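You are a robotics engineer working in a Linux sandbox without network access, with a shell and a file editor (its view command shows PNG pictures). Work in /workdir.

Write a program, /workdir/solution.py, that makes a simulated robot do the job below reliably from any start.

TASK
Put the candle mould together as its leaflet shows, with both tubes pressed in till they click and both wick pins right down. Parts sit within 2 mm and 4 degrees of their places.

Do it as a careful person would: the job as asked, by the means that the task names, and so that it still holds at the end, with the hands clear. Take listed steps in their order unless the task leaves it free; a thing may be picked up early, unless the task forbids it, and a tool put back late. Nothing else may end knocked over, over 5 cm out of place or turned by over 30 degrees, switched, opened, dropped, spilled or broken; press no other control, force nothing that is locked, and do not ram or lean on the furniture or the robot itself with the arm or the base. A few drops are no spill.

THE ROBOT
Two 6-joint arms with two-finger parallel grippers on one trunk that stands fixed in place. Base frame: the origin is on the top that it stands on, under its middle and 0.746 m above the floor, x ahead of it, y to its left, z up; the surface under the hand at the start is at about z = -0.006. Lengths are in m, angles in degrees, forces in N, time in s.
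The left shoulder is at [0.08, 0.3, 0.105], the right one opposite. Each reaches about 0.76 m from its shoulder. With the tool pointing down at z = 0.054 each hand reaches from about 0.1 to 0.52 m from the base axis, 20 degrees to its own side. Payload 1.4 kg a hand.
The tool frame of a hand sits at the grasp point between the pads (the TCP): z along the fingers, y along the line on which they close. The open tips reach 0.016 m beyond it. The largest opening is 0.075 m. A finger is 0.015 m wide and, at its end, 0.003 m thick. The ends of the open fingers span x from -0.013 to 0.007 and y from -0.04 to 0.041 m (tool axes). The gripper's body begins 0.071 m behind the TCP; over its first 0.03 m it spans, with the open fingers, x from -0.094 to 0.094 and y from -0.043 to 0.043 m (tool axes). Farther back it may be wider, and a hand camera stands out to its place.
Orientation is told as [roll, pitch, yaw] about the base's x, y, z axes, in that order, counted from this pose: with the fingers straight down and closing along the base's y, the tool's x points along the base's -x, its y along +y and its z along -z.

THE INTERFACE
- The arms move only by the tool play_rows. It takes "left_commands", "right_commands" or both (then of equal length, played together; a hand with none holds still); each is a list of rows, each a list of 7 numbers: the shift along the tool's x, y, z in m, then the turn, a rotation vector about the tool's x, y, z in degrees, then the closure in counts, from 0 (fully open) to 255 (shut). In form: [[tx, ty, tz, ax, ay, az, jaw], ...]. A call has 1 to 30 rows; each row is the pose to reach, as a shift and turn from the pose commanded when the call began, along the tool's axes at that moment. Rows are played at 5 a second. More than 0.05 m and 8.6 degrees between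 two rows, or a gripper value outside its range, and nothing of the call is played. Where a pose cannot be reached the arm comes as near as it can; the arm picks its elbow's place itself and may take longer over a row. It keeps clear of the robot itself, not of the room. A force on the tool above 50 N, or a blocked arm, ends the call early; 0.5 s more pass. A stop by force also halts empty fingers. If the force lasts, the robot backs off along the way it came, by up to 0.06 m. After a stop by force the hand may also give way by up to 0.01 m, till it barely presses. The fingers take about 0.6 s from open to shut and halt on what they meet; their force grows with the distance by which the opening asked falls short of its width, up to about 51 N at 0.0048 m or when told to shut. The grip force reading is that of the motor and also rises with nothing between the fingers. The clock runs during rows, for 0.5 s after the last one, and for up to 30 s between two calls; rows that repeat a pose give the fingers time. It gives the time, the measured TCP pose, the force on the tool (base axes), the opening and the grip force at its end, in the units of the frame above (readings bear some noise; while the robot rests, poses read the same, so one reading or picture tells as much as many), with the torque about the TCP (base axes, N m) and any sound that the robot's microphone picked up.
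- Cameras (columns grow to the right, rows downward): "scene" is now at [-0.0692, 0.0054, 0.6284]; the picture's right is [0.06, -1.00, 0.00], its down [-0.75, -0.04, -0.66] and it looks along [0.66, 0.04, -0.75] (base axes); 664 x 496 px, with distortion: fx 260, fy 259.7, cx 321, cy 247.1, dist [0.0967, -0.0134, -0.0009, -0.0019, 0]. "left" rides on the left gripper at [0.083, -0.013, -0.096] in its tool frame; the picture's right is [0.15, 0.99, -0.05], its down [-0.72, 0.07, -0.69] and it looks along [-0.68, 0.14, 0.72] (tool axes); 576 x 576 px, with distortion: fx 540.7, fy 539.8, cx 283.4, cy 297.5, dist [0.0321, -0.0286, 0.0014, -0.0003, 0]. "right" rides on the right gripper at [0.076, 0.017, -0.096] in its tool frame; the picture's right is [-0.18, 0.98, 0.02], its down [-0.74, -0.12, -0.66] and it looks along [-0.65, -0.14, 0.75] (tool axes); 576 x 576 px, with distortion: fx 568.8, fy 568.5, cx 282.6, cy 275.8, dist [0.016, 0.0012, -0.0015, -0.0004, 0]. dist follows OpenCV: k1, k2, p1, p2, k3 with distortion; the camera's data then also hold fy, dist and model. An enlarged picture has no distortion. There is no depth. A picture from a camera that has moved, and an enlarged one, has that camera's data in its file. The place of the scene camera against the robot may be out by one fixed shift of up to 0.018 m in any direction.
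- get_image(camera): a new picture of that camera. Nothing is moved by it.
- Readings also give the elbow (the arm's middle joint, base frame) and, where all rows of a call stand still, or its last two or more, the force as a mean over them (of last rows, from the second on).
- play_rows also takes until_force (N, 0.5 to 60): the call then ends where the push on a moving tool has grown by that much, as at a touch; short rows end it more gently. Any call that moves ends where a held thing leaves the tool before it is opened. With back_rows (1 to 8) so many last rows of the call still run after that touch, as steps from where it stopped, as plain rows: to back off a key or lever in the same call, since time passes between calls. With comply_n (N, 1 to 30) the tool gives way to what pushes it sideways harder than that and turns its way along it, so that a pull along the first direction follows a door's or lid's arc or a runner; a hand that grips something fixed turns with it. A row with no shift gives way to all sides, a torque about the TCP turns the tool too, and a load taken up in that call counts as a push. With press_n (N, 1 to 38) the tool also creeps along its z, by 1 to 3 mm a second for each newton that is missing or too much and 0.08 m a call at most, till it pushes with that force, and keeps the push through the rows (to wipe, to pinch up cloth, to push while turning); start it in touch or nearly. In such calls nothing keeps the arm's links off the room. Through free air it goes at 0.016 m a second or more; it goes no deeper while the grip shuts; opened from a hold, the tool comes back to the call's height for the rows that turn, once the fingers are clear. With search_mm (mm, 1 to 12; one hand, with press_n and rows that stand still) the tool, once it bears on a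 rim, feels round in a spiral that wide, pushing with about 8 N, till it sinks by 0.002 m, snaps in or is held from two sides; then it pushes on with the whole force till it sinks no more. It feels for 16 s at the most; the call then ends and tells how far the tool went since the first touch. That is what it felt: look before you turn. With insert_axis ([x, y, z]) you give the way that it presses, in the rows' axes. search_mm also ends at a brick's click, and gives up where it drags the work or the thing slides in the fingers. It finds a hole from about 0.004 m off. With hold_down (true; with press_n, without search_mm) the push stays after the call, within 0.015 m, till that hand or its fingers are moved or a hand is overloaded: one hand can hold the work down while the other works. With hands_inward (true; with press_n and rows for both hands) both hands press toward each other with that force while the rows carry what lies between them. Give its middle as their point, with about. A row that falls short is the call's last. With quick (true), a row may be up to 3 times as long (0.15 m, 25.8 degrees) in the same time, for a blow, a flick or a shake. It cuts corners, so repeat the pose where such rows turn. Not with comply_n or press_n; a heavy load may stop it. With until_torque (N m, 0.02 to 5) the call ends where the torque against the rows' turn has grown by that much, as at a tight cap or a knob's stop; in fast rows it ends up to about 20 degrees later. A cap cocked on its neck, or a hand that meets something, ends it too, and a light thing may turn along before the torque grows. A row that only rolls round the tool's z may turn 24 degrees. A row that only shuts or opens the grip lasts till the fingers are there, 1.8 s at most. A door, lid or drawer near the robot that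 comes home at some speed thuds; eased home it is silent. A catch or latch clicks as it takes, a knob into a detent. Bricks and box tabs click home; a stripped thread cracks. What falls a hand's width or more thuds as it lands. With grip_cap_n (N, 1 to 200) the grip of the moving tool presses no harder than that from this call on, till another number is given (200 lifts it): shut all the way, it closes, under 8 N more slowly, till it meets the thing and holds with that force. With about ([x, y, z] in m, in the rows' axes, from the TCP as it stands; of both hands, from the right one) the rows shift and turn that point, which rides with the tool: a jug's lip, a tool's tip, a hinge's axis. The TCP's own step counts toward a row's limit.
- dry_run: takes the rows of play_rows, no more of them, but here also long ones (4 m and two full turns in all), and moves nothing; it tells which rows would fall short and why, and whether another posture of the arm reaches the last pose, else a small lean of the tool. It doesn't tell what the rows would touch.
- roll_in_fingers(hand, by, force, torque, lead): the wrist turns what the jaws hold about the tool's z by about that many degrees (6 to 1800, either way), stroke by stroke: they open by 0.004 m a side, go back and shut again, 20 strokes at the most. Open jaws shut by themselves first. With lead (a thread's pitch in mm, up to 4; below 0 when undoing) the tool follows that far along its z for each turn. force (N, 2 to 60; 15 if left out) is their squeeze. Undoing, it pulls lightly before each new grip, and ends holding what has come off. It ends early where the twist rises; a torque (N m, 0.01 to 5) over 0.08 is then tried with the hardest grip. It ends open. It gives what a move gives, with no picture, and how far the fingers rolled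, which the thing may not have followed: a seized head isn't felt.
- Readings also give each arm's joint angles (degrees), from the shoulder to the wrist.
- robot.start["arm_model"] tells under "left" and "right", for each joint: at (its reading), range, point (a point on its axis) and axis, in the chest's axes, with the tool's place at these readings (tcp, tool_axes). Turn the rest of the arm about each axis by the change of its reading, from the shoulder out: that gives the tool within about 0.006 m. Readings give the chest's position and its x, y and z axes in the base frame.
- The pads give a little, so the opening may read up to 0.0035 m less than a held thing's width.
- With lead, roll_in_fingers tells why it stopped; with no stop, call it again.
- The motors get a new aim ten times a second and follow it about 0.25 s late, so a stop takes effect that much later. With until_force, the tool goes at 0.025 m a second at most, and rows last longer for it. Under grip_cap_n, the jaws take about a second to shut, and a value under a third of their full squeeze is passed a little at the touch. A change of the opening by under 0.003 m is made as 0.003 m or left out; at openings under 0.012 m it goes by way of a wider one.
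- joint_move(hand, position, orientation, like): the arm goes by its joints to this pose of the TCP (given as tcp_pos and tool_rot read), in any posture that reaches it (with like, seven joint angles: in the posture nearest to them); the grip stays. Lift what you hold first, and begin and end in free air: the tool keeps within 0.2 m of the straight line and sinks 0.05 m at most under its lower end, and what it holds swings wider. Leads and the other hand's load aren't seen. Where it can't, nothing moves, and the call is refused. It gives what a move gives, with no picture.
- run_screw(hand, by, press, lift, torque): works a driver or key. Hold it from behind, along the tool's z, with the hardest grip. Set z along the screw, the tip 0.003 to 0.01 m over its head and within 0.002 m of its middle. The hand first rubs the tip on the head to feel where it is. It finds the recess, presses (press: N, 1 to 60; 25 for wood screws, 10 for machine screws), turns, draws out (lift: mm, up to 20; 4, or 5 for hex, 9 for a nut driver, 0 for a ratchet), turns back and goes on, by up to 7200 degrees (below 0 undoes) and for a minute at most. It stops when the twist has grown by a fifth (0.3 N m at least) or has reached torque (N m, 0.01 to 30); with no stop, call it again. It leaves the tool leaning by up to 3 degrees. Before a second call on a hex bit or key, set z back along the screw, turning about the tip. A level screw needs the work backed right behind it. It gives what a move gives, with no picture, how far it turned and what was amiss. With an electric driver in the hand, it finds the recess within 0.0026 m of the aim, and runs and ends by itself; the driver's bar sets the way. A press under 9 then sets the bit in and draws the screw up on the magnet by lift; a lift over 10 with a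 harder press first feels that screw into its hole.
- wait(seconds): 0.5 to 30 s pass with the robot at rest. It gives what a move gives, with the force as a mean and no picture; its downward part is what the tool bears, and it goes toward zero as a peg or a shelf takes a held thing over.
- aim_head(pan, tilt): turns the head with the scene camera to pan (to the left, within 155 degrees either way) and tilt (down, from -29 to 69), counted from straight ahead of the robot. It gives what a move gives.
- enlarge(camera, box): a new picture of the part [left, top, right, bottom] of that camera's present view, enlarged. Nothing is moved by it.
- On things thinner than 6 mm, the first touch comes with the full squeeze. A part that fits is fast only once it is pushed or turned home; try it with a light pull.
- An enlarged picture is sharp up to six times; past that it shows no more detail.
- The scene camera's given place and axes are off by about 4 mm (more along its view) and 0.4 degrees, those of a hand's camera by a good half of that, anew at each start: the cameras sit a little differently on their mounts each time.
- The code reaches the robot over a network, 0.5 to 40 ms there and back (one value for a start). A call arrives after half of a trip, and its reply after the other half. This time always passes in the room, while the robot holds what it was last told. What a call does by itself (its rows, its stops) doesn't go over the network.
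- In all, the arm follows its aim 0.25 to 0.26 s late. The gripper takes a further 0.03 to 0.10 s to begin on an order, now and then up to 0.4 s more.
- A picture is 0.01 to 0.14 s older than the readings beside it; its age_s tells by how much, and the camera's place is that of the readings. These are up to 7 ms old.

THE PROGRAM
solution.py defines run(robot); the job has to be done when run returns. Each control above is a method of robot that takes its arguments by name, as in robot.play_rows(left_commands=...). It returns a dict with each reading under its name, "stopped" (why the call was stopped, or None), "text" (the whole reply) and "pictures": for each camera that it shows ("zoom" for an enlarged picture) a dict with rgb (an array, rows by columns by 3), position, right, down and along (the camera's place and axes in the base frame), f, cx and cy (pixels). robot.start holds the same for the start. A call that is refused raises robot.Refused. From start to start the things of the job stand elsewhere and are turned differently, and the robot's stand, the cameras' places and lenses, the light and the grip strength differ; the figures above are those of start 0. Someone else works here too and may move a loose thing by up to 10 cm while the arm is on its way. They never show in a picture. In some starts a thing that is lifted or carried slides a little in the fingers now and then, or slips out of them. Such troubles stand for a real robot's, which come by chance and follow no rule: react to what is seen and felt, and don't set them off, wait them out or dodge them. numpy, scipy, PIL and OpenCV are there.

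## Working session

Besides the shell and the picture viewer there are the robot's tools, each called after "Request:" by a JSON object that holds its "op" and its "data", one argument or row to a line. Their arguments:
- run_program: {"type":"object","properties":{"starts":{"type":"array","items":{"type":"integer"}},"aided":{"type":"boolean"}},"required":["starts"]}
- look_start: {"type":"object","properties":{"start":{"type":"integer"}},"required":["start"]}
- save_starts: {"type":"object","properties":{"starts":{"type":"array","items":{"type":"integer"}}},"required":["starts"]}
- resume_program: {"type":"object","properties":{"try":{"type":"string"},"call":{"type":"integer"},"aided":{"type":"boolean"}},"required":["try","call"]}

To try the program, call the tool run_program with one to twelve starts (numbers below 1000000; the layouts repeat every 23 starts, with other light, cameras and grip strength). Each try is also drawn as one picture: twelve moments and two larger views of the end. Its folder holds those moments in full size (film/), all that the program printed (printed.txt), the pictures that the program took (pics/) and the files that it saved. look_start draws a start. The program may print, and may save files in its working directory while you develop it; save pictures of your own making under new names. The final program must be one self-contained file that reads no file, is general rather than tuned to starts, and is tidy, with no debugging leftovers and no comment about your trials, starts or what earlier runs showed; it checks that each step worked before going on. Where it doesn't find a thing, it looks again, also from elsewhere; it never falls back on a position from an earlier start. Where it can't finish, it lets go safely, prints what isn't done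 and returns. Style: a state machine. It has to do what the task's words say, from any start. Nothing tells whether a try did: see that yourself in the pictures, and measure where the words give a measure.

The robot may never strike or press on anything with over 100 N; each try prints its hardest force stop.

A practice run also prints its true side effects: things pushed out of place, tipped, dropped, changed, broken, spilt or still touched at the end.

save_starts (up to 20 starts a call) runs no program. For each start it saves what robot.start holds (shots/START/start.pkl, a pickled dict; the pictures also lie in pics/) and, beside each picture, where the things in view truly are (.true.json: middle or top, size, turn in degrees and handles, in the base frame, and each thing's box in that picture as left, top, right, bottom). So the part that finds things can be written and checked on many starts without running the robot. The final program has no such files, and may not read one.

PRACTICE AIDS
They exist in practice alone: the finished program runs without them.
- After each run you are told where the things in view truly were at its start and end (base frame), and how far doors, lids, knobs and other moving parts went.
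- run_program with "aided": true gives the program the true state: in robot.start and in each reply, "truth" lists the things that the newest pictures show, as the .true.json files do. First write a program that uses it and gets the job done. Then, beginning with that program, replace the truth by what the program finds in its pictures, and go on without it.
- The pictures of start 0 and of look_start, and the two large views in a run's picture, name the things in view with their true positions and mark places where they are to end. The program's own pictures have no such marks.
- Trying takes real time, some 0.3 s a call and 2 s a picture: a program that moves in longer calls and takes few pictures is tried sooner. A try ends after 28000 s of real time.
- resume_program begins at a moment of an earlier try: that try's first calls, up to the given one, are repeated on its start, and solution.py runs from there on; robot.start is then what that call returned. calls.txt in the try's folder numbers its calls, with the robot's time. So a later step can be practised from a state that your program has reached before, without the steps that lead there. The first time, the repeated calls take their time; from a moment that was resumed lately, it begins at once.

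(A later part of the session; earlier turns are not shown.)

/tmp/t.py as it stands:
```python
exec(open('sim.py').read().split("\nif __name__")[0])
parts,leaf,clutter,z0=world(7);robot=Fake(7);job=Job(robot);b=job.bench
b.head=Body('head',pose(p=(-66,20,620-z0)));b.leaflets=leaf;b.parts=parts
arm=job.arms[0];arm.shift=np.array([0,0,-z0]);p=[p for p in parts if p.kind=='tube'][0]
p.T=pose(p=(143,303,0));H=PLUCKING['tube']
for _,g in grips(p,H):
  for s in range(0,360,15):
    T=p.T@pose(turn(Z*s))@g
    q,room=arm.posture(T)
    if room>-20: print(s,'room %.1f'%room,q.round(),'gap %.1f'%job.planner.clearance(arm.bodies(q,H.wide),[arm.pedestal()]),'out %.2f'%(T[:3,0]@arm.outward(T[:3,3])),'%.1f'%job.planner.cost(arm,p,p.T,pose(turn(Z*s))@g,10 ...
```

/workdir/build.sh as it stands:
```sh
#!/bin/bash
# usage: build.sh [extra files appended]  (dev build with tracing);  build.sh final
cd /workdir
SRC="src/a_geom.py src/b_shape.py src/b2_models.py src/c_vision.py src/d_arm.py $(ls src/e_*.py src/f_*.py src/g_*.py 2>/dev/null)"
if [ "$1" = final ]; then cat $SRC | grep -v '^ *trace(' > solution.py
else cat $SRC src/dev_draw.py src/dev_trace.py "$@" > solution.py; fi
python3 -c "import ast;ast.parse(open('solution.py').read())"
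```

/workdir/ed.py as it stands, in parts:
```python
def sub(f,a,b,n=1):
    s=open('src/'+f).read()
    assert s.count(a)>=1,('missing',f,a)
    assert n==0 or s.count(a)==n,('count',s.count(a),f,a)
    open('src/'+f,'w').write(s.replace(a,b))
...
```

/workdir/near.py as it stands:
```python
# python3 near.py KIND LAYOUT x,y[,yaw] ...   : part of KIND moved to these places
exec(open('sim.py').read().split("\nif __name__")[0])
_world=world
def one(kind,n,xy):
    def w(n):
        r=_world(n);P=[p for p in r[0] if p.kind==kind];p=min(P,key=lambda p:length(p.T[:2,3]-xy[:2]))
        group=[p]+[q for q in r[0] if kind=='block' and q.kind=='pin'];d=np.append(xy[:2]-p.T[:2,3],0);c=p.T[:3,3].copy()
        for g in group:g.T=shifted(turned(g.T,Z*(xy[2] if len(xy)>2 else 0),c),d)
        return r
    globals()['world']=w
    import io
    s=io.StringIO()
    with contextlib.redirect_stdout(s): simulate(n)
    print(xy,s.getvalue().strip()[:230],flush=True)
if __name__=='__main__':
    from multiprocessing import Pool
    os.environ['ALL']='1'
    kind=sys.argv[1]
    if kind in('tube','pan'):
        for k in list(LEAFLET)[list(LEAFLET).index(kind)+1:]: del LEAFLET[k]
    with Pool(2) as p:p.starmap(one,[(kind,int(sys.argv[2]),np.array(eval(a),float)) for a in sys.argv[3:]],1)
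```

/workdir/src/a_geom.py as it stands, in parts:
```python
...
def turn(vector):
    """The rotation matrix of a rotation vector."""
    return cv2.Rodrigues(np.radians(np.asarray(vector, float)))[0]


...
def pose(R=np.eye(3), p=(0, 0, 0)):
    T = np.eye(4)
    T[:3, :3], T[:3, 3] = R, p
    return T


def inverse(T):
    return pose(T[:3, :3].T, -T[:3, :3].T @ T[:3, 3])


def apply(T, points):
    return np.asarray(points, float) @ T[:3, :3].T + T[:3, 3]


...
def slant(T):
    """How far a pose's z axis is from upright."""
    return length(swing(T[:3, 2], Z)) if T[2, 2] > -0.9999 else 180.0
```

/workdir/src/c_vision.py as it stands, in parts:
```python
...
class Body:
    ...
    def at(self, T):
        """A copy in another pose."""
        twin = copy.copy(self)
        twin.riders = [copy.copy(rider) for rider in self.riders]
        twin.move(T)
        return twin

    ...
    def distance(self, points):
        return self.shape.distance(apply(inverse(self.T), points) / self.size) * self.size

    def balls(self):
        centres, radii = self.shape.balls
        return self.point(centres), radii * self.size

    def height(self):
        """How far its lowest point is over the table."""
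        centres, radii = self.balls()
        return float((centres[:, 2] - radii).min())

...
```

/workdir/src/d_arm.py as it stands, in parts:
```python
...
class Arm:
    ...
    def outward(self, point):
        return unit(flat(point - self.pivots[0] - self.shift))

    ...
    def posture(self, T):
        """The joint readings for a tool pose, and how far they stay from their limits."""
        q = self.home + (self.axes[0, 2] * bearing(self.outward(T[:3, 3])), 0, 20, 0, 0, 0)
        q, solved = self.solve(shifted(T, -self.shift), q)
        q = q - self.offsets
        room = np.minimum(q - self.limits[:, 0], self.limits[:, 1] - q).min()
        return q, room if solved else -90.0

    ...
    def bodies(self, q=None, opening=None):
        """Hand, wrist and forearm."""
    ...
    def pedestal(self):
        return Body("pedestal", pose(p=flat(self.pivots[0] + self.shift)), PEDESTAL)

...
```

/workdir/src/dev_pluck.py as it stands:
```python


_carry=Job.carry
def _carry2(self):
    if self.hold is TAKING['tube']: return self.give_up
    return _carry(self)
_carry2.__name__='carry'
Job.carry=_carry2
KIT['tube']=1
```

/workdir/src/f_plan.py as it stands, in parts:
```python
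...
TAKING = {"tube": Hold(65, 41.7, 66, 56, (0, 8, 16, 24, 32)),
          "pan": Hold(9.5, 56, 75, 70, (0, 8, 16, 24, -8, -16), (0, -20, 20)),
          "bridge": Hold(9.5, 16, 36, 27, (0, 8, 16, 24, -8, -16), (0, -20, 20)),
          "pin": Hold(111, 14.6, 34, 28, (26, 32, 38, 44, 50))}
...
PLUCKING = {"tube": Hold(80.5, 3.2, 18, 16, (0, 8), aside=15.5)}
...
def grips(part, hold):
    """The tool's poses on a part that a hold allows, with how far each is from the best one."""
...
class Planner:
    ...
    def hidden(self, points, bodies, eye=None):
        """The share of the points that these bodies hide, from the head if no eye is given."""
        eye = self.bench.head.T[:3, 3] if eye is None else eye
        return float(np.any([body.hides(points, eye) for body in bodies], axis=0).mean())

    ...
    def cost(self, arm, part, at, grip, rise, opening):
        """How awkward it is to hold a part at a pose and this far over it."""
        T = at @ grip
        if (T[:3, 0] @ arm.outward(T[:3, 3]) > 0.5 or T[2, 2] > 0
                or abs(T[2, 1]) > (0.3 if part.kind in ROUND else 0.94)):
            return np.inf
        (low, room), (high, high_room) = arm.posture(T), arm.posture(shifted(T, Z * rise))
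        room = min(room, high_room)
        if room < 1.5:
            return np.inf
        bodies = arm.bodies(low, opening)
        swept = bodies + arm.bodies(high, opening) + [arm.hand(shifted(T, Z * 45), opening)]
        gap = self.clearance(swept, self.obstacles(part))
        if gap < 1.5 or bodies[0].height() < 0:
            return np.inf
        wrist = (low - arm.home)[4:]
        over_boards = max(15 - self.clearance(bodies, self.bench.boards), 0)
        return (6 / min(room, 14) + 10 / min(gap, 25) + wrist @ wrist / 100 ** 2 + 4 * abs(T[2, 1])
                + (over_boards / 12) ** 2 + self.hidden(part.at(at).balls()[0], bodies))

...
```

```bash
cd /workdir && ./build.sh && cat >> /tmp/t.py <<'EOF'
print('---')
for name,H in (('pluck',PLUCKING['tube']),('take',TAKING['tube'])):
 for _,g in grips(p,H):
  for s in range(0,360,15):
    T=p.T@pose(turn(Z*s))@g
    q,room=arm.posture(T)
    if room>1.5 and T[:3,0]@arm.outward(T[:3,3])<0.5:
        B=arm.bodies(q,H.wide);P=arm.pedestal()
        out=[]
        for bd in B:
            c,r=bd.balls(); d=P.shape.distance(apply(inverse(P.T),c))-r; i=d.argmin(); out.append('%s %.0f at %s'%(bd.kind[-5:],d[i],c[i].round()))
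        print(name,round(180-slant(g)),s,q.round(),out)
EOF
python3 /tmp/t.py | sed -n '/---/,$p'; grep -n "def hand_shape" -A28 src/b2_models.py; grep -n "def gap" -A12 src/*.py | head -40
```

```text
---
pluck 0 0 [ -8. -33. 138.  74.  90.  -8.] [' hand -34 at [ 62. 294. 180.]', 'wrist 60 at [153. 315. 215.]', 'rearm 100 at [ 71. 266. 297.]']
pluck 0 15 [-13. -34. 139.  75.  90.   2.] [' hand -31 at [ 73. 283. 180.]', 'wrist 57 at [148. 323. 215.]', 'rearm 98 at [ 71. 267. 296.]']
pluck 0 30 [-19. -35. 139.  76.  90.  11.] [' hand -19 at [ 81. 266. 180.]', 'wrist 52 at [141. 329. 215.]', 'rearm 97 at [ 78. 269. 294.]']
pluck 0 45 [-24. -37. 140.  77.  90.  21.] [' hand -4 at [ 92. 251. 180.]', 'wrist 47 at [131. 333. 215.]', 'rearm 94 at [ 75. 268. 291.]']
pluck 0 60 [-28. -39. 141.  78.  90.  32.] [' hand -14 at [ 90. 328. 163.]', 'wrist 40 at [121. 335. 215.]', 'rearm 91 at [ 38. 328. 288.]']
pluck 0 75 [-32. -42. 142.  80.  90.  43.] [' hand -24 at [ 86. 313. 163.]', 'wrist 33 at [109. 334. 215.]', 'rearm 88 at [ 28. 321. 285.]']
pluck 0 90 [-35. -45. 143.  83.  90.  55.] [' hand -29 at [ 85. 303. 155.]', 'wrist 27 at [ 98. 330. 215.]', 'rearm 85 at [ 27. 319. 281.]']
pluck 0 105 [-37. -49. 143.  85.  90.  68.] [' hand -32 at [ 83. 305. 155.]', 'wrist 21 at [ 88. 323. 215.]', 'rearm 82 at [ 25. 318. 278.]']
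pluck 0 240 [ 31. -45. 143.  82.  90. -89.] [' hand -14 at [ 96. 278. 155.]', 'wrist 28 at [104. 276. 215.]', 'rearm 86 at [ 30. 277. 282.]']
pluck 0 255 [ 27. -42. 142.  80.  90. -78.] [' hand -5 at [109. 284. 155.]', 'wrist 35 at [116. 274. 215.]', 'rearm 89 at [ 32. 275. 285.]']
pluck 0 270 [ 23. -39. 141.  78.  90. -67.] [' hand 0 at [115. 303. 155.]', 'wrist 42 at [127. 274. 215.]', 'rearm 92 at [ 41. 270. 289.]']
pluck 0 285 [ 19. -37. 140.  77.  90. -56.] [' hand 1 at [115. 301. 160.]', 'wrist 48 at [134. 268. 215.]', 'rearm 95 at [ 43. 269. 292.]']
pluck 0 300 [ 13. -35. 139.  75.  90. -47.] [' hand 2 at [116. 293. 160.]', 'wrist 53 at [143. 273. 215.]', 'rearm 97 at [ 76. 332. 294.]']
pluck 0 315 [  8. -33. 139.  75.  90. -37.] [' hand -9 at [ 84. 347. 180.]', 'wrist 58 at [150. 280. 215.]', 'rearm 99 at [ 69. 334. 296.]']
pluck 0 330 [  3. -33. 138.  74.  90. -27.] [' hand -24 at [ 75. 330. 180.]', 'wrist 60 at [154. 289. 215.]', 'rearm 100 at [ 68. 335. 297.]']
pluck 0 345 [ -3. -32. 138.  74.  90. -18.] [' hand -33 at [ 70. 311. 180.]', 'wrist 61 at [155. 306. 215.]', 'rearm 100 at [ 69. 265. 297.]']
pluck 8 0 [-10. -42. 141.  73.  89. -10.] [' hand -45 at [ 57. 302. 169.]', 'wrist 45 at [134. 315. 215.]', 'rearm 90 at [ 39. 332. 287.]']
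pluck 8 15 [-13. -43. 141.  74.  90.   2.] [' hand -39 at [ 60. 280. 169.]', 'wrist 42 at [129. 318. 215.]', 'rearm 89 at [ 35. 330. 286.]']
pluck 8 30 [-16. -44. 142.  75.  92.  14.] [' hand -23 at [ 69. 259. 169.]', 'wrist 39 at [124. 320. 215.]', 'rearm 88 at [ 30. 328. 284.]']
pluck 8 45 [-18. -46. 142.  77.  94.  27.] [' hand -11 at [ 97. 326. 151.]', 'wrist 35 at [117. 321. 215.]', 'rearm 87 at [ 33. 328. 283.]']
pluck 8 60 [-19. -47. 142.  79.  95.  41.] [' hand -24 at [ 84. 317. 161.]', 'wrist 31 at [110. 320. 216.]', 'rearm 86 at [ 29. 326. 282.]']
pluck 8 75 [-20. -48. 142.  81.  97.  55.] [' hand -30 at [ 84. 307. 154.]', 'wrist 28 at [103. 318. 216.]', 'rearm 85 at [ 25. 325. 280.]']
pluck 8 90 [-19. -49. 143.  84.  98.  71.] [' hand -29 at [ 85. 292. 154.]', 'wrist 25 at [ 96. 314. 218.]', 'rearm 84 at [ 23. 324. 279.]']
pluck 8 240 [  14.  -43.  141.   84.   82. -106.] [' hand -12 at [ 97. 280. 162.]', 'wrist 34 at [109. 281. 220.]', 'rearm 90 at [ 35. 270. 286.]']
pluck 8 255 [ 12. -42. 141.  82.  82. -93.] [' hand -4 at [109. 286. 160.]', 'wrist 37 at [116. 281. 219.]', 'rearm 91 at [ 38. 269. 288.]']
pluck 8 270 [ 10. -41. 141.  79.  82. -80.] [' hand 0 at [115. 305. 156.]', 'wrist 41 at [123. 282. 218.]', 'rearm 92 at [ 42. 267. 288.]']
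pluck 8 285 [  7. -41. 140.  77.  83. -68.] [' hand -2 at [112. 312. 158.]', 'wrist 44 at [129. 285. 217.]', 'rearm 92 at [ 45. 266. 289.]']
pluck 8 300 [  4. -40. 140.  76.  83. -56.] [' hand -4 at [110. 303. 158.]', 'wrist 46 at [134. 289. 216.]', 'rearm 93 at [ 48. 266. 289.]']
pluck 8 315 [  0. -40. 140.  74.  84. -44.] [' hand -9 at [ 74. 356. 169.]', 'wrist 47 at [137. 302. 216.]', 'rearm 93 at [ 50. 265. 289.]']
pluck 8 330 [ -3. -41. 140.  74.  86. -33.] [' hand -27 at [ 63. 337. 169.]', 'wrist 48 at [138. 307. 215.]', 'rearm 92 at [ 47. 334. 289.]']
pluck 8 345 [ -7. -41. 141.  73.  87. -21.] [' hand -43 at [ 57. 315. 169.]', 'wrist 47 at [136. 311. 215.]', 'rearm 91 at [ 44. 333. 288.]']
take 0 0 [ -1. -33. 142.  71.  90.  -1.] [' hand -46 at [ 70. 287. 165.]', 'wrist 51 at [153. 304. 200.]', 'rearm 92 at [ 82. 265. 287.]']
take 0 15 [ -7. -33. 142.  71.  90.   8.] [' hand -31 at [ 77. 269. 165.]', 'wrist 50 at [151. 313. 200.]', 'rearm 91 at [ 85. 268. 287.]']
take 0 30 [-12. -34. 142.  72.  90.  18.] [' hand -14 at [ 88. 253. 165.]', 'wrist 47 at [147. 321. 200.]', 'rearm 90 at [ 85. 269. 286.]']
take 0 45 [-17. -35. 143.  72.  90.  28.] [' hand -2 at [100. 338. 120.]', 'wrist 43 at [141. 327. 200.]', 'rearm 88 at [ 84. 270. 285.]']
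take 0 60 [-22. -37. 143.  73.  90.  38.] [' hand -16 at [ 90. 327. 132.]', 'wrist 38 at [132. 331. 200.]', 'rearm 86 at [ 81. 270. 283.]']
take 0 75 [-26. -39. 144.  75.  90.  49.] [' hand -28 at [ 86. 313. 132.]', 'wrist 31 at [122. 333. 200.]', 'rearm 83 at [ 84. 273. 280.]']
take 0 90 [-30. -42. 145.  77.  90.  60.] [' hand -30 at [ 85. 298. 138.]', 'wrist 23 at [112. 332. 200.]', 'rearm 80 at [ 79. 270. 277.]']
take 0 105 [-33. -45. 146.  79.  90.  72.] [' hand -24 at [ 88. 283. 138.]', 'wrist 16 at [101. 329. 200.]', 'rearm 76 at [ 34. 325. 273.]']
take 0 120 [-35. -48. 147.  82.  90.  85.] [' hand -29 at [ 76. 323. 102.]', 'wrist 9 at [ 90. 324. 200.]', 'rearm 73 at [ 33. 324. 270.]']
take 0 255 [ 29. -46. 146.  80.  90. -76.] [' hand -20 at [ 88. 323. 142.]', 'wrist 14 at [102. 279. 200.]', 'rearm 76 at [ 34. 275. 272.]']
take 0 270 [ 27. -43. 145.  77.  90. -63.] [' hand -30 at [ 85. 309. 142.]', 'wrist 22 at [113. 276. 200.]', 'rearm 79 at [ 43. 269. 276.]']
take 0 285 [ 23. -40. 145.  75.  90. -52.] [' hand -29 at [ 86. 293. 142.]', 'wrist 29 at [123. 275. 200.]', 'rearm 82 at [ 81. 329. 279.]']
take 0 300 [ 19. -37. 144.  74.  90. -41.] [' hand -20 at [ 90. 279. 130.]', 'wrist 36 at [130. 269. 200.]', 'rearm 85 at [ 77. 331. 282.]']
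take 0 315 [ 14. -36. 143.  73.  90. -31.] [' hand -28 at [ 73. 336. 165.]', 'wrist 42 at [139. 273. 200.]', 'rearm 88 at [ 81. 331. 284.]']
take 0 330 [  9. -34. 142.  72.  90. -21.] [' hand -44 at [ 67. 317. 165.]', 'wrist 47 at [146. 279. 200.]', 'rearm 90 at [ 83. 332. 286.]']
take 0 345 [  4. -33. 142.  71.  90. -11.] [' hand -49 at [ 58. 300. 165.]', 'wrist 50 at [151. 287. 200.]', 'rearm 91 at [ 83. 333. 287.]']
take 8 0 [ -2. -43. 145.  70.  90.  -2.] [' hand -55 at [ 57. 287. 154.]', 'wrist 35 at [134. 304. 200.]', 'rearm 81 at [ 49. 335. 278.]']
take 8 15 [ -5. -43. 145.  70.  91.  10.] [' hand -34 at [ 64. 265. 154.]', 'wrist 34 at [133. 308. 200.]', 'rearm 81 at [ 47. 334. 278.]']
take 8 30 [ -7. -43. 145.  71.  93.  22.] [' hand -14 at [ 76. 246. 154.]', 'wrist 33 at [131. 311. 200.]', 'rearm 81 at [ 45. 333. 278.]']
take 8 45 [-10. -44. 145.  72.  95.  35.] [' hand -12 at [ 91. 333. 137.]', 'wrist 30 at [127. 314. 200.]', 'rearm 81 at [ 42. 332. 277.]']
take 8 60 [-12. -44. 145.  74.  96.  47.] [' hand -26 at [ 85. 318. 137.]', 'wrist 27 at [122. 316. 201.]', 'rearm 80 at [ 39. 331. 276.]']
take 8 75 [-14. -45. 145.  76.  97.  61.] [' hand -32 at [ 83. 303. 137.]', 'wrist 24 at [116. 317. 202.]', 'rearm 80 at [ 36. 330. 276.]']
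take 8 90 [-16. -45. 145.  78.  98.  74.] [' hand -29 at [ 85. 288. 130.]', 'wrist 20 at [110. 316. 203.]', 'rearm 79 at [ 42. 331. 275.]']
take 8 105 [-16. -46. 145.  81.  98.  89.] [' hand -18 at [ 95. 316. 145.]', 'wrist 17 at [104. 315. 204.]', 'rearm 78 at [ 40. 331. 275.]']
take 8 120 [-16. -47. 145.  83.  98. 105.] [' hand -32 at [ 75. 320. 114.]', 'wrist 15 at [ 97. 313. 205.]', 'rearm 77 at [ 38. 330. 274.]']
take 8 255 [ 12. -46. 145.  82.  82. -93.] [' hand -20 at [ 88. 276. 102.]', 'wrist 17 at [102. 284. 204.]', 'rearm 78 at [ 42. 268. 274.]']
take 8 270 [ 12. -46. 145.  79.  82. -78.] [' hand -26 at [ 85. 318. 128.]', 'wrist 20 at [109. 283. 203.]', 'rearm 79 at [ 44. 267. 275.]']
take 8 285 [ 10. -45. 145.  76.  83. -64.] [' hand -32 at [ 83. 304. 141.]', 'wrist 23 at [115. 283. 202.]', 'rearm 79 at [ 38. 268. 275.]']
take 8 300 [  9. -44. 145.  74.  84. -51.] [' hand -29 at [ 84. 288. 141.]', 'wrist 27 at [121. 284. 201.]', 'rearm 80 at [ 41. 267. 276.]']
take 8 315 [  6. -44. 145.  73.  85. -38.] [' hand -23 at [ 64. 346. 154.]', 'wrist 30 at [126. 286. 201.]', 'rearm 81 at [ 44. 267. 277.]']
take 8 330 [  4. -43. 145.  71.  86. -26.] [' hand -45 at [ 55. 324. 154.]', 'wrist 32 at [130. 288. 200.]', 'rearm 81 at [ 47. 266. 277.]']
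take 8 345 [  1. -43. 145.  71.  88. -14.] [' hand -59 at [ 55. 301. 155.]', 'wrist 34 at [133. 292. 200.]', 'rearm 81 at [ 49. 265. 278.]']
take 16 0 [ -2. -53. 147.  70.  89.  -2.] [' hand -51 at [ 45. 287. 141.]', 'wrist 18 at [115. 304. 197.]', 'rearm 71 at [ 37. 334. 266.]']
take 16 15 [ -1. -53. 147.  70.  94.  13.] [' hand -31 at [ 52. 262. 141.]', 'wrist 18 at [115. 303. 197.]', 'rearm 71 at [ 39. 334. 267.]']
take 16 30 [ -0. -52. 147.  71.  98.  29.] [' hand -15 at [ 93. 324. 161.]', 'wrist 18 at [114. 302. 198.]', 'rearm 72 at [ 33. 265. 266.]']
take 16 45 [  1. -51. 146.  73. 101.  44.] [' hand -23 at [ 89. 310. 161.]', 'wrist 18 at [113. 302. 199.]', 'rearm 74 at [ 36. 265. 268.]']
take 16 60 [  1. -49. 146.  75. 104.  60.] [' hand -35 at [ 80. 309. 134.]', 'wrist 19 at [111. 292. 201.]', 'rearm 76 at [ 40. 265. 271.]']
take 16 75 [  1. -47. 145.  78. 106.  76.] [' hand -35 at [ 80. 293. 134.]', 'wrist 19 at [109. 292. 203.]', 'rearm 78 at [ 45. 265. 274.]']
take 16 90 [  2. -45. 145.  81. 106.  92.] [' hand -25 at [ 85. 280. 122.]', 'wrist 20 at [108. 292. 205.]', 'rearm 80 at [ 42. 265. 276.]']
take 16 105 [  1. -43. 144.  84. 105. 107.] [' hand -19 at [ 86. 327. 115.]', 'wrist 21 at [106. 292. 208.]', 'rearm 82 at [ 48. 265. 278.]']
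take 16 255 [  -6.  -43.  144.   84.   75. -111.] [' hand -24 at [ 85. 277. 118.]', 'wrist 22 at [106. 307. 209.]', 'rearm 82 at [ 47. 334. 279.]']
take 16 270 [ -6. -45. 145.  82.  74. -96.] [' hand -21 at [ 86. 325. 120.]', 'wrist 20 at [107. 307. 206.]', 'rearm 80 at [ 41. 333. 276.]']
take 16 285 [ -6. -47. 145.  79.  74. -80.] [' hand -33 at [ 81. 311. 125.]', 'wrist 19 at [108. 307. 204.]', 'rearm 78 at [ 44. 333. 274.]']
take 16 300 [ -6. -49. 146.  76.  75. -65.] [' hand -36 at [ 79. 298. 138.]', 'wrist 18 at [110. 307. 201.]', 'rearm 76 at [ 39. 333. 272.]']
take 16 315 [ -5. -50. 146.  74.  78. -49.] [' hand -28 at [ 83. 281. 138.]', 'wrist 18 at [112. 307. 200.]', 'rearm 74 at [ 34. 333. 269.]']
take 16 330 [ -4. -52. 147.  72.  81. -33.] [' hand -37 at [ 47. 330. 142.]', 'wrist 18 at [113. 306. 198.]', 'rearm 73 at [ 31. 333. 267.]']
take 16 345 [ -3. -53. 147.  71.  85. -18.] [' hand -52 at [ 43. 305. 142.]', 'wrist 18 at [114. 305. 197.]', 'rearm 72 at [ 38. 334. 267.]']
take 24 0 [ -3. -64. 149.  71.  89.  -3.] [' hand -42 at [ 35. 287. 127.]', 'wrist 2 at [ 96. 304. 192.]', 'rearm 62 at [ 23. 263. 252.]']
take 24 15 [  5. -63. 149.  71.  98.  19.] [' hand -26 at [ 43. 260. 127.]', 'wrist 2 at [ 96. 290. 192.]', 'rearm 62 at [ 26. 338. 253.]']
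take 24 30 [ 12. -60. 149.  73. 106.  40.] [' hand -30 at [ 81. 315. 156.]', 'wrist 4 at [ 95. 286. 194.]', 'rearm 65 at [ 23. 272. 258.]']
take 24 45 [ 17. -56. 148.  76. 111.  60.] [' hand -35 at [ 80. 300. 155.]', 'wrist 6 at [ 94. 283. 196.]', 'rearm 69 at [ 23. 274. 262.]']
take 24 60 [ 19. -51. 147.  79. 114.  78.] [' hand -40 at [ 75. 301. 129.]', 'wrist 10 at [ 96. 281. 200.]', 'rearm 73 at [ 26. 275. 268.]']
take 24 75 [ 19. -46. 146.  82. 114.  95.] [' hand -34 at [ 79. 288. 118.]', 'wrist 15 at [ 99. 279. 204.]', 'rearm 78 at [ 39. 270. 274.]']
take 24 90 [ 18. -41. 144.  85. 113. 110.] [' hand -20 at [ 87. 275. 113.]', 'wrist 21 at [103. 279. 208.]', 'rearm 82 at [ 44. 268. 279.]']
take 24 270 [ -22.  -40.  144.   86.   68. -114.] [' hand -15 at [ 90. 329. 106.]', 'wrist 23 at [104. 320. 209.]', 'rearm 83 at [ 45. 332. 280.]']
take 24 285 [-24. -45. 145.  83.  66. -99.] [' hand -30 at [ 80. 317. 116.]', 'wrist 17 at [100. 320. 205.]', 'rearm 79 at [ 41. 330. 276.]']
take 24 300 [-24. -49. 146.  80.  66. -83.] [' hand -41 at [ 74. 307. 133.]', 'wrist 11 at [ 97. 318. 201.]', 'rearm 74 at [ 28. 324. 270.]']
take 24 315 [-22. -54. 147.  77.  68. -65.] [' hand -38 at [ 75. 289. 133.]', 'wrist 7 at [ 95. 316. 197.]', 'rearm 70 at [ 24. 323. 264.]']
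take 24 330 [-18. -59. 148.  74.  72. -45.] [' hand -32 at [ 82. 288. 152.]', 'wrist 4 at [ 94. 314. 194.]', 'rearm 66 at [ 23. 325. 260.]']
take 24 345 [-12. -62. 149.  72.  79. -25.] [' hand -42 at [ 34. 307. 128.]', 'wrist 2 at [ 95. 310. 193.]', 'rearm 63 at [ 32. 258. 254.]']
take 32 0 [ -6. -75. 151.  72.  87.  -5.] [' hand -35 at [ 27. 287. 111.]', 'wrist -13 at [ 78. 304. 184.]', 'rearm 54 at [  9. 259. 236.]']
take 32 15 [ 21. -72. 151.  74. 108.  31.] [' hand -35 at [ 79. 310. 149.]', 'wrist -13 at [ 75. 287. 185.]', 'rearm 56 at [ 27. 350. 242.]']
take 32 30 [ 35. -64. 150.  79. 119.  61.] [' hand -43 at [ 70. 309. 149.]', 'wrist -9 at [ 77. 291. 189.]', 'rearm 61 at [ 48. 351. 251.]']
take 32 45 [ 39. -55. 149.  83. 122.  83.] [' hand -43 at [ 71. 292. 148.]', 'wrist -2 at [ 80. 286. 195.]', 'rearm 66 at [ 24. 284. 262.]']
take 32 60 [ 39. -47. 147.  85. 122. 101.] [' hand -44 at [ 70. 293. 124.]', 'wrist 6 at [ 87. 281. 200.]', 'rearm 72 at [ 34. 276. 269.]']
take 32 300 [ -43.  -45.  147.   86.   59. -105.] [' hand -41 at [ 73. 309. 116.]', 'wrist 9 at [ 84. 326. 202.]', 'rearm 74 at [ 30. 320. 271.]']
take 32 315 [-44. -53. 148.  84.  58. -89.] [' hand -46 at [ 69. 295. 127.]', 'wrist 0 at [ 77. 320. 196.]', 'rearm 68 at [ 21. 311. 263.]']
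take 32 330 [-41. -61. 150.  80.  60. -68.] [' hand -43 at [ 72. 295. 145.]', 'wrist -7 at [ 74. 315. 191.]', 'rearm 63 at [ 12. 305. 254.]']
take 32 345 [-30. -70. 151.  75.  68. -41.] [' hand -37 at [ 77. 290. 149.]', 'wrist -12 at [ 74. 311. 186.]', 'rearm 57 at [ 40. 247. 245.]']
120:def hand_shape(opening, camera):
121-    """Fingers, gripper body and camera, in the tool's axes."""
122-    s = Shape((-96, -66, -195), (110, 66, 16))
123-    sections = ((15.5, -7.5, 3), (-12, -33, 8), (-36, -56, 18), (-54, -94, 25), (-71, -94, 25))
124-    for side in (-1, 1):
125-        rings = np.array([[(x, side * (opening / 2 + y), z) for x in (6.5, far) for y in (0, thick)]
126-                          for z, far, thick in sections])
127-        s.solids += [hull_solid(rings[:2]), hull_solid(rings[1:])]
128-        for corner in range(4):
129-            s.path(*rings[:, corner])
130-    s.box((-94, -43, -95), (6, 43, -68))
131-    s.rod(-44, 30, -195, -95)
132-    s.box(camera - 19, camera + 19, 14)
133-    return s
134-
135-
136-SHAPES = {"foot": foot_shape(), "tube": tube_shape(), "pan": pan_shape(),
137-          "bridge": bridge_shape(), "block": block_shape(), "pin": pin_shape()}
src/c_vision.py:51:    def gap(self, other):
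src/c_vision.py-52-        """About how far it is from another body."""
src/c_vision.py-53-        a, b = self.corners(), other.corners()
src/c_vision.py-54-        rough = length(np.maximum(np.maximum(a.min(0) - b.max(0), b.min(0) - a.max(0)), 0))
src/c_vision.py-55-        if rough > 40:
src/c_vision.py-56-            return rough
src/c_vision.py-57-        return float(min((body.distance(centres) - radii).min() for body, (centres, radii)
src/c_vision.py-58-                         in ((self, other.balls()), (other, self.balls()))))
src/c_vision.py-59-
src/c_vision.py-60-    def hides(self, points, eye):
src/c_vision.py-61-        """For each point, whether this body lies between it and the eye."""
src/c_vision.py-62-        start = apply(inverse(self.T), points) / self.size
src/c_vision.py-63-        ray = apply(inverse(self.T), eye) / self.size - start
--
src/f_plan.py:109:        def gaps(q):
src/f_plan.py-110-            bodies = arm.bodies(q) + ([held.at(arm.tool(q) @ in_hand)] if held else [])
src/f_plan.py-111-            return np.array([[body.height(), *map(body.gap, obstacles)] for body in bodies])
src/f_plan.py-112-
src/f_plan.py-113-        ends = [(arm.tool(start), gaps(start)), (arm.tool(goal), np.maximum(gaps(goal), 4))]
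src/f_plan.py-114-
src/f_plan.py-115-        def lack(way, limit):
src/f_plan.py-116-            worst = 0.0
src/f_plan.py-117-            for a, b in zip([start] + way, way):
src/f_plan.py-118-                shift, angle = apart(arm.tool(a), arm.tool(b))
src/f_plan.py-119-                for q in np.linspace(a, b, int(max(shift, 2 * angle) / 15) + 2)[1:]:
src/f_plan.py-120-                    near = [gap - 2 + slopes * apart(arm.tool(q), T)[0] for T, gap in ends]
src/f_plan.py-121-                    wanted = np.min(near, axis=0).clip(max=margins)
```

```bash
cd /workdir && ls runs/023_start214 runs/023_start214/film; ls runs | tail -8
```

```text
runs/023_start214:
calls.txt
film
film.png
log.pkl
pics
printed.txt
solution.py
states.pkl
texts.txt
trace.txt

runs/023_start214/film:
00_0s.png
01_15s.png
02_44s.png
03_69s.png
04_103s.png
05_124s.png
06_156s.png
07_185s.png
08_231s.png
09_275s.png
10_342s.png
11_396s.png
023_start213
023_start214
023_start223
023_start226
023_start228
023_start229
024_start214
025_start214
```

View /workdir/runs/023_start214/film/09_275s.png

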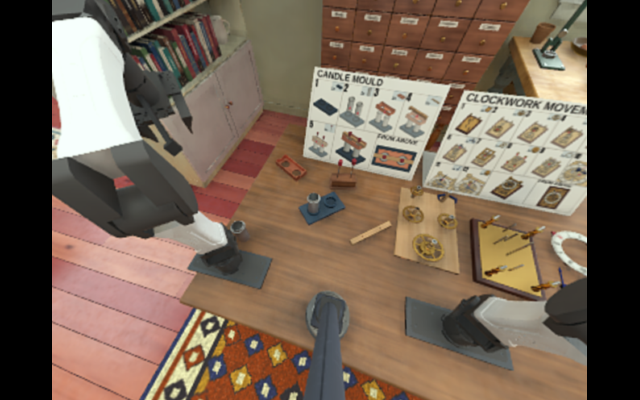

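```bash
cd /workdir && grep -n "chosen\|SETBACK\|travel left" runs/023_start214/trace.txt | tail -30 | cut -c1-220; diff <(cat src_023/d_arm.py) src/d_arm.py
```

```text
241: 183  339 travel left 1 -0.02 [2.26 129.50] [-38.94 -15.65  85.33  77.56  92.49  -3.02]
251: 192  351 chosen tube left 13.76 0.00 [-34.00 0 14.00] [ 0.87  0.5  72.23]
253: 193  352 travel left 1 -0.02 [129.20 7.15] [ -6.65 -34.85 131.58  80.5   92.5   14.02]
258: 197  357 SETBACK the left hand doesn't see the tube
261: 201  360 travel left 1 -0.02 [2.94 129.50] [-38.94 -15.65  85.33  77.56  92.49  -3.02]
271: 210  371 chosen tube left 21.21 0.00 [-34.00 0 14.00] [ 0.87  0.5  72.23]
273: 211  372 travel left 1 -0.02 [128.95 7.60] [ -6.4  -34.81 131.57  80.47  92.5   13.58]
278: 215  376 SETBACK the left hand doesn't see the tube
281: 220  380 travel left 1 -0.02 [3.64 129.50] [-38.94 -15.65  85.33  77.56  92.49  -3.02]
291: 229  394 chosen tube left 31.10 0.00 [-34.00 0 14.00] [ 0.87  0.5  72.23]
293: 230  396 travel left 1 -0.02 [128.45 8.15] [ -6.08 -34.77 131.55  80.44  92.5   13.02]
298: 234  400 SETBACK the left hand doesn't see the tube
301: 238  403 travel left 1 -0.02 [4.32 129.50] [-38.94 -15.65  85.33  77.56  92.49  -3.02]
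311: 247  415 chosen tube left 43.60 0.00 [-34.00 0 14.00] [ 0.87  0.5  72.23]
313: 248  416 travel left 1 -0.02 [128.65 8.68] [ -5.77 -34.73 131.53  80.42  92.5   12.47]
318: 252  422 SETBACK the left hand doesn't see the tube
321: 256  424 travel left 1 -0.02 [4.82 129.50] [-38.94 -15.65  85.33  77.56  92.49  -3.02]
331: 265  438 SETBACK no tube can be taken
341: 273  457 chosen tube left 53.74 0.00 [-34.00 0 14.00] [ 0.87  0.5  72.23]
343: 274  459 travel left 1 -0.01 [127.75 4.00] [ -8.3  -35.11 131.69  80.67  92.49  16.92]
348: 278  464 SETBACK the left hand doesn't see the tube
351: 282  467 travel left 1 -0.02 [-0.62 129.50] [-38.94 -15.65  85.33  77.56  92.49  -3.02]
361: 291  479 chosen tube left 68.26 0.00 [-34.00 0 14.00] [ 0.87  0.5  72.23]
363: 292  480 travel left 1 -0.02 [129.20 4.76] [ -7.91 -35.05 131.66  80.62  92.49  16.23]
368: 296  485 SETBACK the left hand doesn't see the tube
371: 300  487 travel left 1 -0.02 [1.60 129.50] [-38.94 -15.65  85.33  77.56  92.49  -3.02]
381: 309  502 chosen tube left 85.00 0.00 [-34.00 0 14.00] [ 0.87  0.5  72.23]
383: 310  504 travel left 1 -0.02 [128.49 5.36] [ -7.6  -35.   131.64  80.59  92.49  15.69]
388: 314  508 SETBACK the left hand doesn't see the tube
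390: 319  511 travel left 1 -0.02 [1.63 129.50] [-38.94 -15.65  85.33  77.56  92.49  -3.02]
71a72
>         self.sag = np.zeros(6)      # of the joints, against their commands, in the present posture
98c99
<         """How far each joint's command is ahead of it."""
---
>         """How far each joint's aim is ahead of it."""
100c101
<         return self.solve(self.command, q)[0] - q
---
>         return self.solve(self.command, q)[0] + self.sag - q
219a221,224
>     def aim_at(self, aims):
>         for i in range(0, len(aims), 30):
>             self.play([self.forward(q - self.sag)[0] for q in aims[i:i + 30]])
> 
221,223c226,227
<         """Changes the joints' commands evenly to these."""
<         aims = np.linspace(self.joints() + self.lead(), aim, rows + 1)[1:]
<         self.play([self.forward(q)[0] for q in aims])
---
>         """Changes the joints' aims evenly to these."""
>         self.aim_at(np.linspace(self.joints() + self.lead(), aim, rows + 1)[1:])
237,239c241,247
<         aims = track[1:] + self.TRAIL * np.tanh(np.diff(track, axis=0) / 0.015)
<         for i in range(0, len(aims), 30):
<             self.play([self.forward(q)[0] for q in aims[i:i + 30]])
---
>         self.aim_at(track[1:] + self.TRAIL * np.tanh(np.diff(track, axis=0) / 0.015))
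> 
>     def fly(self, postures):
>         """Goes through postures in free air, and learns how far the joints sag in the last."""
>         self.sag = np.zeros(6)
>         self.follow(postures, 22 if self.held else 35)
>         self.sag = self.lead().clip(-2 * self.TRAIL, 2 * self.TRAIL) - self.lead()
292c300
< PEDESTAL = block_of((-55, -55, -50), (55, 55, 170), 50)
---
> PEDESTAL = block_of((-55, -55, -50), (55, 55, 200), 50)
```

```bash
cd /workdir && python3 - <<'EOF'
from ed import *
sub('d_arm.py','(55, 55, 200), 50)','(55, 55, 170), 50)')
sub('f_plan.py','''        if gap < 1.5 or bodies[0].height() < 0:
            return np.inf
''','''        points = part.at(at).balls()[0]
        if (gap < 1.5 or bodies[0].height() < 0
                or self.hidden(points, [arm.pedestal()], (T @ arm.mount)[:3, 3]) > 0.5):
            return np.inf
''')
sub('f_plan.py','self.hidden(part.at(at).balls()[0], bodies))','self.hidden(points, bodies))')
EOF
./build.sh; python3 /tmp/t.py | sed -n '1,/---/p' | awk '$NF!="inf"'; OMP_NUM_THREADS=1 timeout 560 python3 near.py tube 7 145,301 140,320 135,270 130,250 160,300 175,310
```

```text
255 room 8.1 [ 27. -42. 142.  80.  90. -78.] gap 7.3 out 0.24 3.6
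270 room 9.9 [ 23. -39. 141.  78.  90. -67.] gap 11.1 out 0.02 2.4
285 room 11.4 [ 19. -37. 140.  77.  90. -56.] gap 10.2 out -0.20 2.2
300 room 12.5 [ 13. -35. 139.  75.  90. -47.] gap 2.5 out -0.41 5.0
240 room 4.0 [  14.  -43.  141.   84.   82. -106.] gap 2.3 out 0.46 9.6
255 room 6.4 [ 12. -42. 141.  82.  82. -93.] gap 10.0 out 0.25 3.8
270 room 8.7 [ 10. -41. 141.  79.  82. -80.] gap 11.3 out 0.04 2.7
285 room 10.7 [  7. -41. 140.  77.  83. -68.] gap 8.9 out -0.18 2.5
---
[145. 301.] 7 0  ok 12s 455  tuL c2.0 t0 tuL c5.2 t0
[140. 320.] 7 0  ok 17s 607  tuL c2.0 t0 tu_L c5.3 t0 [rest 0] tuL c2.3 t8
[135. 270.] 7 0  ok 13s 456  tuL c2.0 t0 tuL c4.1 t0
[130. 250.] 7 0  ok 13s 455  tuL c2.0 t0 tuL c4.0 t0
[160. 300.] 7 0  ok 13s 464  tuL c2.0 t0 tuL c3.5 t0
[175. 310.] 7 0  ok 14s 470  tuL c2.0 t0 tuL c2.9 t8
```

```bash
cd /workdir && ./build.sh src/dev_pluck.py src/dev_resume.py && echo ok
```

```text
ok
```

Request:
{"op": "resume_program", "data": {
  "try": "023_start214",
  "call": 131
}}

```text
start 214: the program ran to its end; ended at 353 s after 108 calls; force stops 0; side effects: mould tube on the floor; picture: runs/026_start214/film.png
truly, at the start (base frame, m): candle mould foot middle [0.313, 0.09, 0.004], turned -47.0 degrees; copper pouring pan middle [0.461, 0.251, 0.002], turned -121.0 degrees; wooden wick bridge middle [0.258, -0.082, 0.0], turned -48.0 degrees; wick pin middle [0.435, 0.062, 0.055], turned -77.0 degrees; wick pin middle [0.448, 0.018, 0.055], turned -77.0 degrees; tin mould tube middle [0.428, 0.157, 0.03], turned -106.0 degrees; tin mould tube middle [0.231, 0.294, 0.03], turned -96.0 degrees; blue steel anchor middle [0.432, -0.294, 0.029], turned -92.0 degrees; small wheel middle [0.347, -0.293, 0.029],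 turned -92.0 degrees; escape wheel middle [0.437, -0.204, 0.029], turned -92.0 degrees; minute wheel middle [0.35, -0.199, 0.029], turned -92.0 degrees; peg board middle [0.336, -0.245, 0.006], turned -92.0 degrees; great wheel middle [0.251, -0.242, 0.029], turned -92.0 degrees; clock back plate middle [0.288, -0.444, 0.046], turned -95.0 degrees; clockwork leaflet middle [0.591, -0.453, 0.126], turned -91.0 degrees; wick pin block middle [0.44, 0.041, 0.011], turned 13.0 degrees
truly, at the end (base frame, m): candle mould foot middle [0.313, 0.09, 0.004], turned -47.0 degrees; copper pouring pan middle [0.461, 0.251, 0.002], turned -121.0 degrees; wooden wick bridge middle [0.258, -0.082, 0.0], turned -48.0 degrees; wick pin middle [0.435, 0.062, 0.055], turned -77.0 degrees; wick pin middle [0.448, 0.018, 0.055], turned -77.0 degrees; tin mould tube middle [0.291, 0.114, 0.044], turned -110.0 degrees; tin mould tube middle [0.235, 0.446, -0.726], turned -55.0 degrees; clock back plate middle [0.288, -0.444, 0.046], turned -95.0 degrees; small wheel middle [0.347, -0.293, 0.029], turned -92.0 degrees; great wheel middle [0.251, -0.242, 0.029], turned -92.0 degrees; blue steel anchor middle [0.432, -0.294, 0.029], turned -92.0 degrees; peg board middle [0.336, -0.245, 0.006], turned -92.0 degrees; clock dial middle [0.361, -0.641, -0.003], turned -44.0 degrees; minute wheel middle [0.35, -0.199, 0.029], turned -92.0 degrees; escape wheel middle [0.437, -0.204, 0.029], turned -92.0 degrees; clockwork leaflet middle [0.591, -0.453, 0.126], turned -91.0 degrees
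True
Setback in choose: no tube can be taken
Setback in grasp: the left hand doesn't see the tube
Setback in lift: the left hand doesn't see the tube
Not done: 2 of 2 tube seats still to fill.
Not done: 1 of 1 pan seats still to fill.
Not done: 1 of 1 bridge seats still to fill.
Not done: 2 of 2 pin seats still to fill.
```

```bash
cd /workdir && grep -n "chosen" runs/026_start214/trace.txt | head; n=$(grep -n "== choose" runs/026_start214/trace.txt | head -1 | cut -d: -f1); tail -n +$n runs/026_start214/trace.txt | grep -v "confirm\|found\|cand" | cut -c1-200 | head -90
```

```text
84:  55  103 chosen tube left 5.46 0.00 [34.00 0 14.00] [ 0.87  0.5  72.23]
108:  77  125 chosen tube left 7.29 0.00 [34.00 0 14.00] [ 0.87  0.5  72.23]
  47   90 == choose
  47   93 SETBACK no tube can be taken
  47   93 == survey
  55  100 == choose
  55  103 chosen tube left 5.46 0.00 [34.00 0 14.00] [ 0.87  0.5  72.23]
  55  103 == approach
  56  105 travel left 1 -0.02 [125.87 4.00] [ -8.36 -35.32 131.77  80.79  92.44  18.08]
  57  106       arrived [-0.43 -1.14 -0.19  0.38  0.02 -0.11] [ 0.3   0.64  0.47 -0.32  0.18  0.41] [-0.28  0.    0.    0.    0.    0.  ]
  57  106 == grasp
  58  107 sight 0.59 0 [4.31 0.51] <032>
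  60  108 sight 0.53 0 [0.41 0.35] <033>
  62  111 sight 0.53 0 [2.09 0.53] <034>
  62  111    off [-0.91 -0.23  2.97] [0.23 0.57 0.54]
  62  111       nudge [ 0.82  0.23 -2.96 -0.49  0.39 -0.53] [ 0.15  0.85  0.43 -0.82  0.   -0.38] [-0.13  0.37  0.53 -0.41 -0.19 -0.2 ]
  64  112 sight 0.51 0 [0.78 0.34] <035>
  64  112 SETBACK the left hand doesn't see the tube
  64  112 == recover
  68  115 == survey
  68  115 travel left 1 -0.02 [3.02 127.41] [-39.03 -15.91  85.92  77.23  92.44  -3.25]
  69  117       arrived [-0.4   0.05 -0.18  0.19 -0.38 -0.41] [ 0.25  0.45 -0.1  -0.4   0.27  0.11] [0. 0. 0. 0. 0. 0.]
  77  122 == choose
  77  125 chosen tube left 7.29 0.00 [34.00 0 14.00] [ 0.87  0.5  72.23]
  77  125 == approach
  78  126 travel left 1 -0.01 [127.84 4.00] [ -8.61 -35.37 131.79  80.82  92.45  18.53]
  79  128       arrived [ 0.1  -0.86 -0.32  0.29  0.17  0.32] [ 0.05  0.36  0.56 -0.08 -0.13 -0.02] [ 0.    0.   -0.04  0.    0.    0.  ]
  79  128 == grasp
  80  129 sight 0.61 0 [4.25 0.53] <043>
  82  130 sight 0.57 0 [0.77 0.53] <044>
  84  132 sight 0.54 0 [0.61 0.19] <045>
  84  132    off [ 1.1  -1.04  1.87] [-0.11  0.23  0.34]
  84  132       nudge [-0.47 -1.44 -1.88 -0.02  0.26 -0.33] [ 0.78  0.    0.45 -0.31  0.    0.46] [ 0.68  0.31  0.65 -0.42  0.03  0.42]
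  86  133 sight 0.54 0 [0.82 0.24] <046>
  86  133    off [ 0.52 -0.87  1.32] [-0.11  0.38  0.52]
  87  134    gripped 38.40 39.92 51.2
  87  134 == lift
  89  136 sight 0.49 0 [0.69 0.78] <047>
  89  136 sight 0.35 -14 [14.83 11.42] <048>
  89  136 sight 0.38 14 [14.57 15.43] <049>
  89  136 sight 0.34 -28 [35.99 27.33] <050>
  89  137 sight 0.25 28 [29.19 25.34] <051>
  89  137 SETBACK the left hand doesn't see the tube
  89  137 == recover
  92  140 sight 0.55 0 [0.64 1.72] <052>
  92  140 sight 0.42 -14 [13.87 12.54] <053>
  92  140 sight 0.37 14 [11.51 13.78] <054>
  92  141 sight 0.39 -28 [34.71 28.51] <055>
  92  141 sight 0.27 28 [35.00 25.99] <056>
  92  141 == survey
  92  141 travel left 1 -0.01 [-0.27 130.82] [-39.03 -15.91  85.92  77.23  92.44  -3.25]
  93  144       arrived [-0.43 -0.02  0.14  0.13 -0.23 -0.35] [ 0.28  0.52 -0.42 -0.32  0.18  0.05] [0. 0. 0. 0. 0. 0.]
  99  148 == carry
  99  148 == give_up
 101  151   !! play_rows None heard: thud
 103  153 travel left 1 -0.05 [27.72 5.88] [-39.03 -15.91  85.92  77.23  92.44  -3.25]
 104  153       arrived [-0.3  -0.69 -0.03 -0.02 -0.11 -0.04] [ 0.3   0.19  0.31 -0.2   0.3   0.29] [-0.15  0.    0.    0.    0.    0.  ]
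 105  154 == finish
 105  154 FINAL
```

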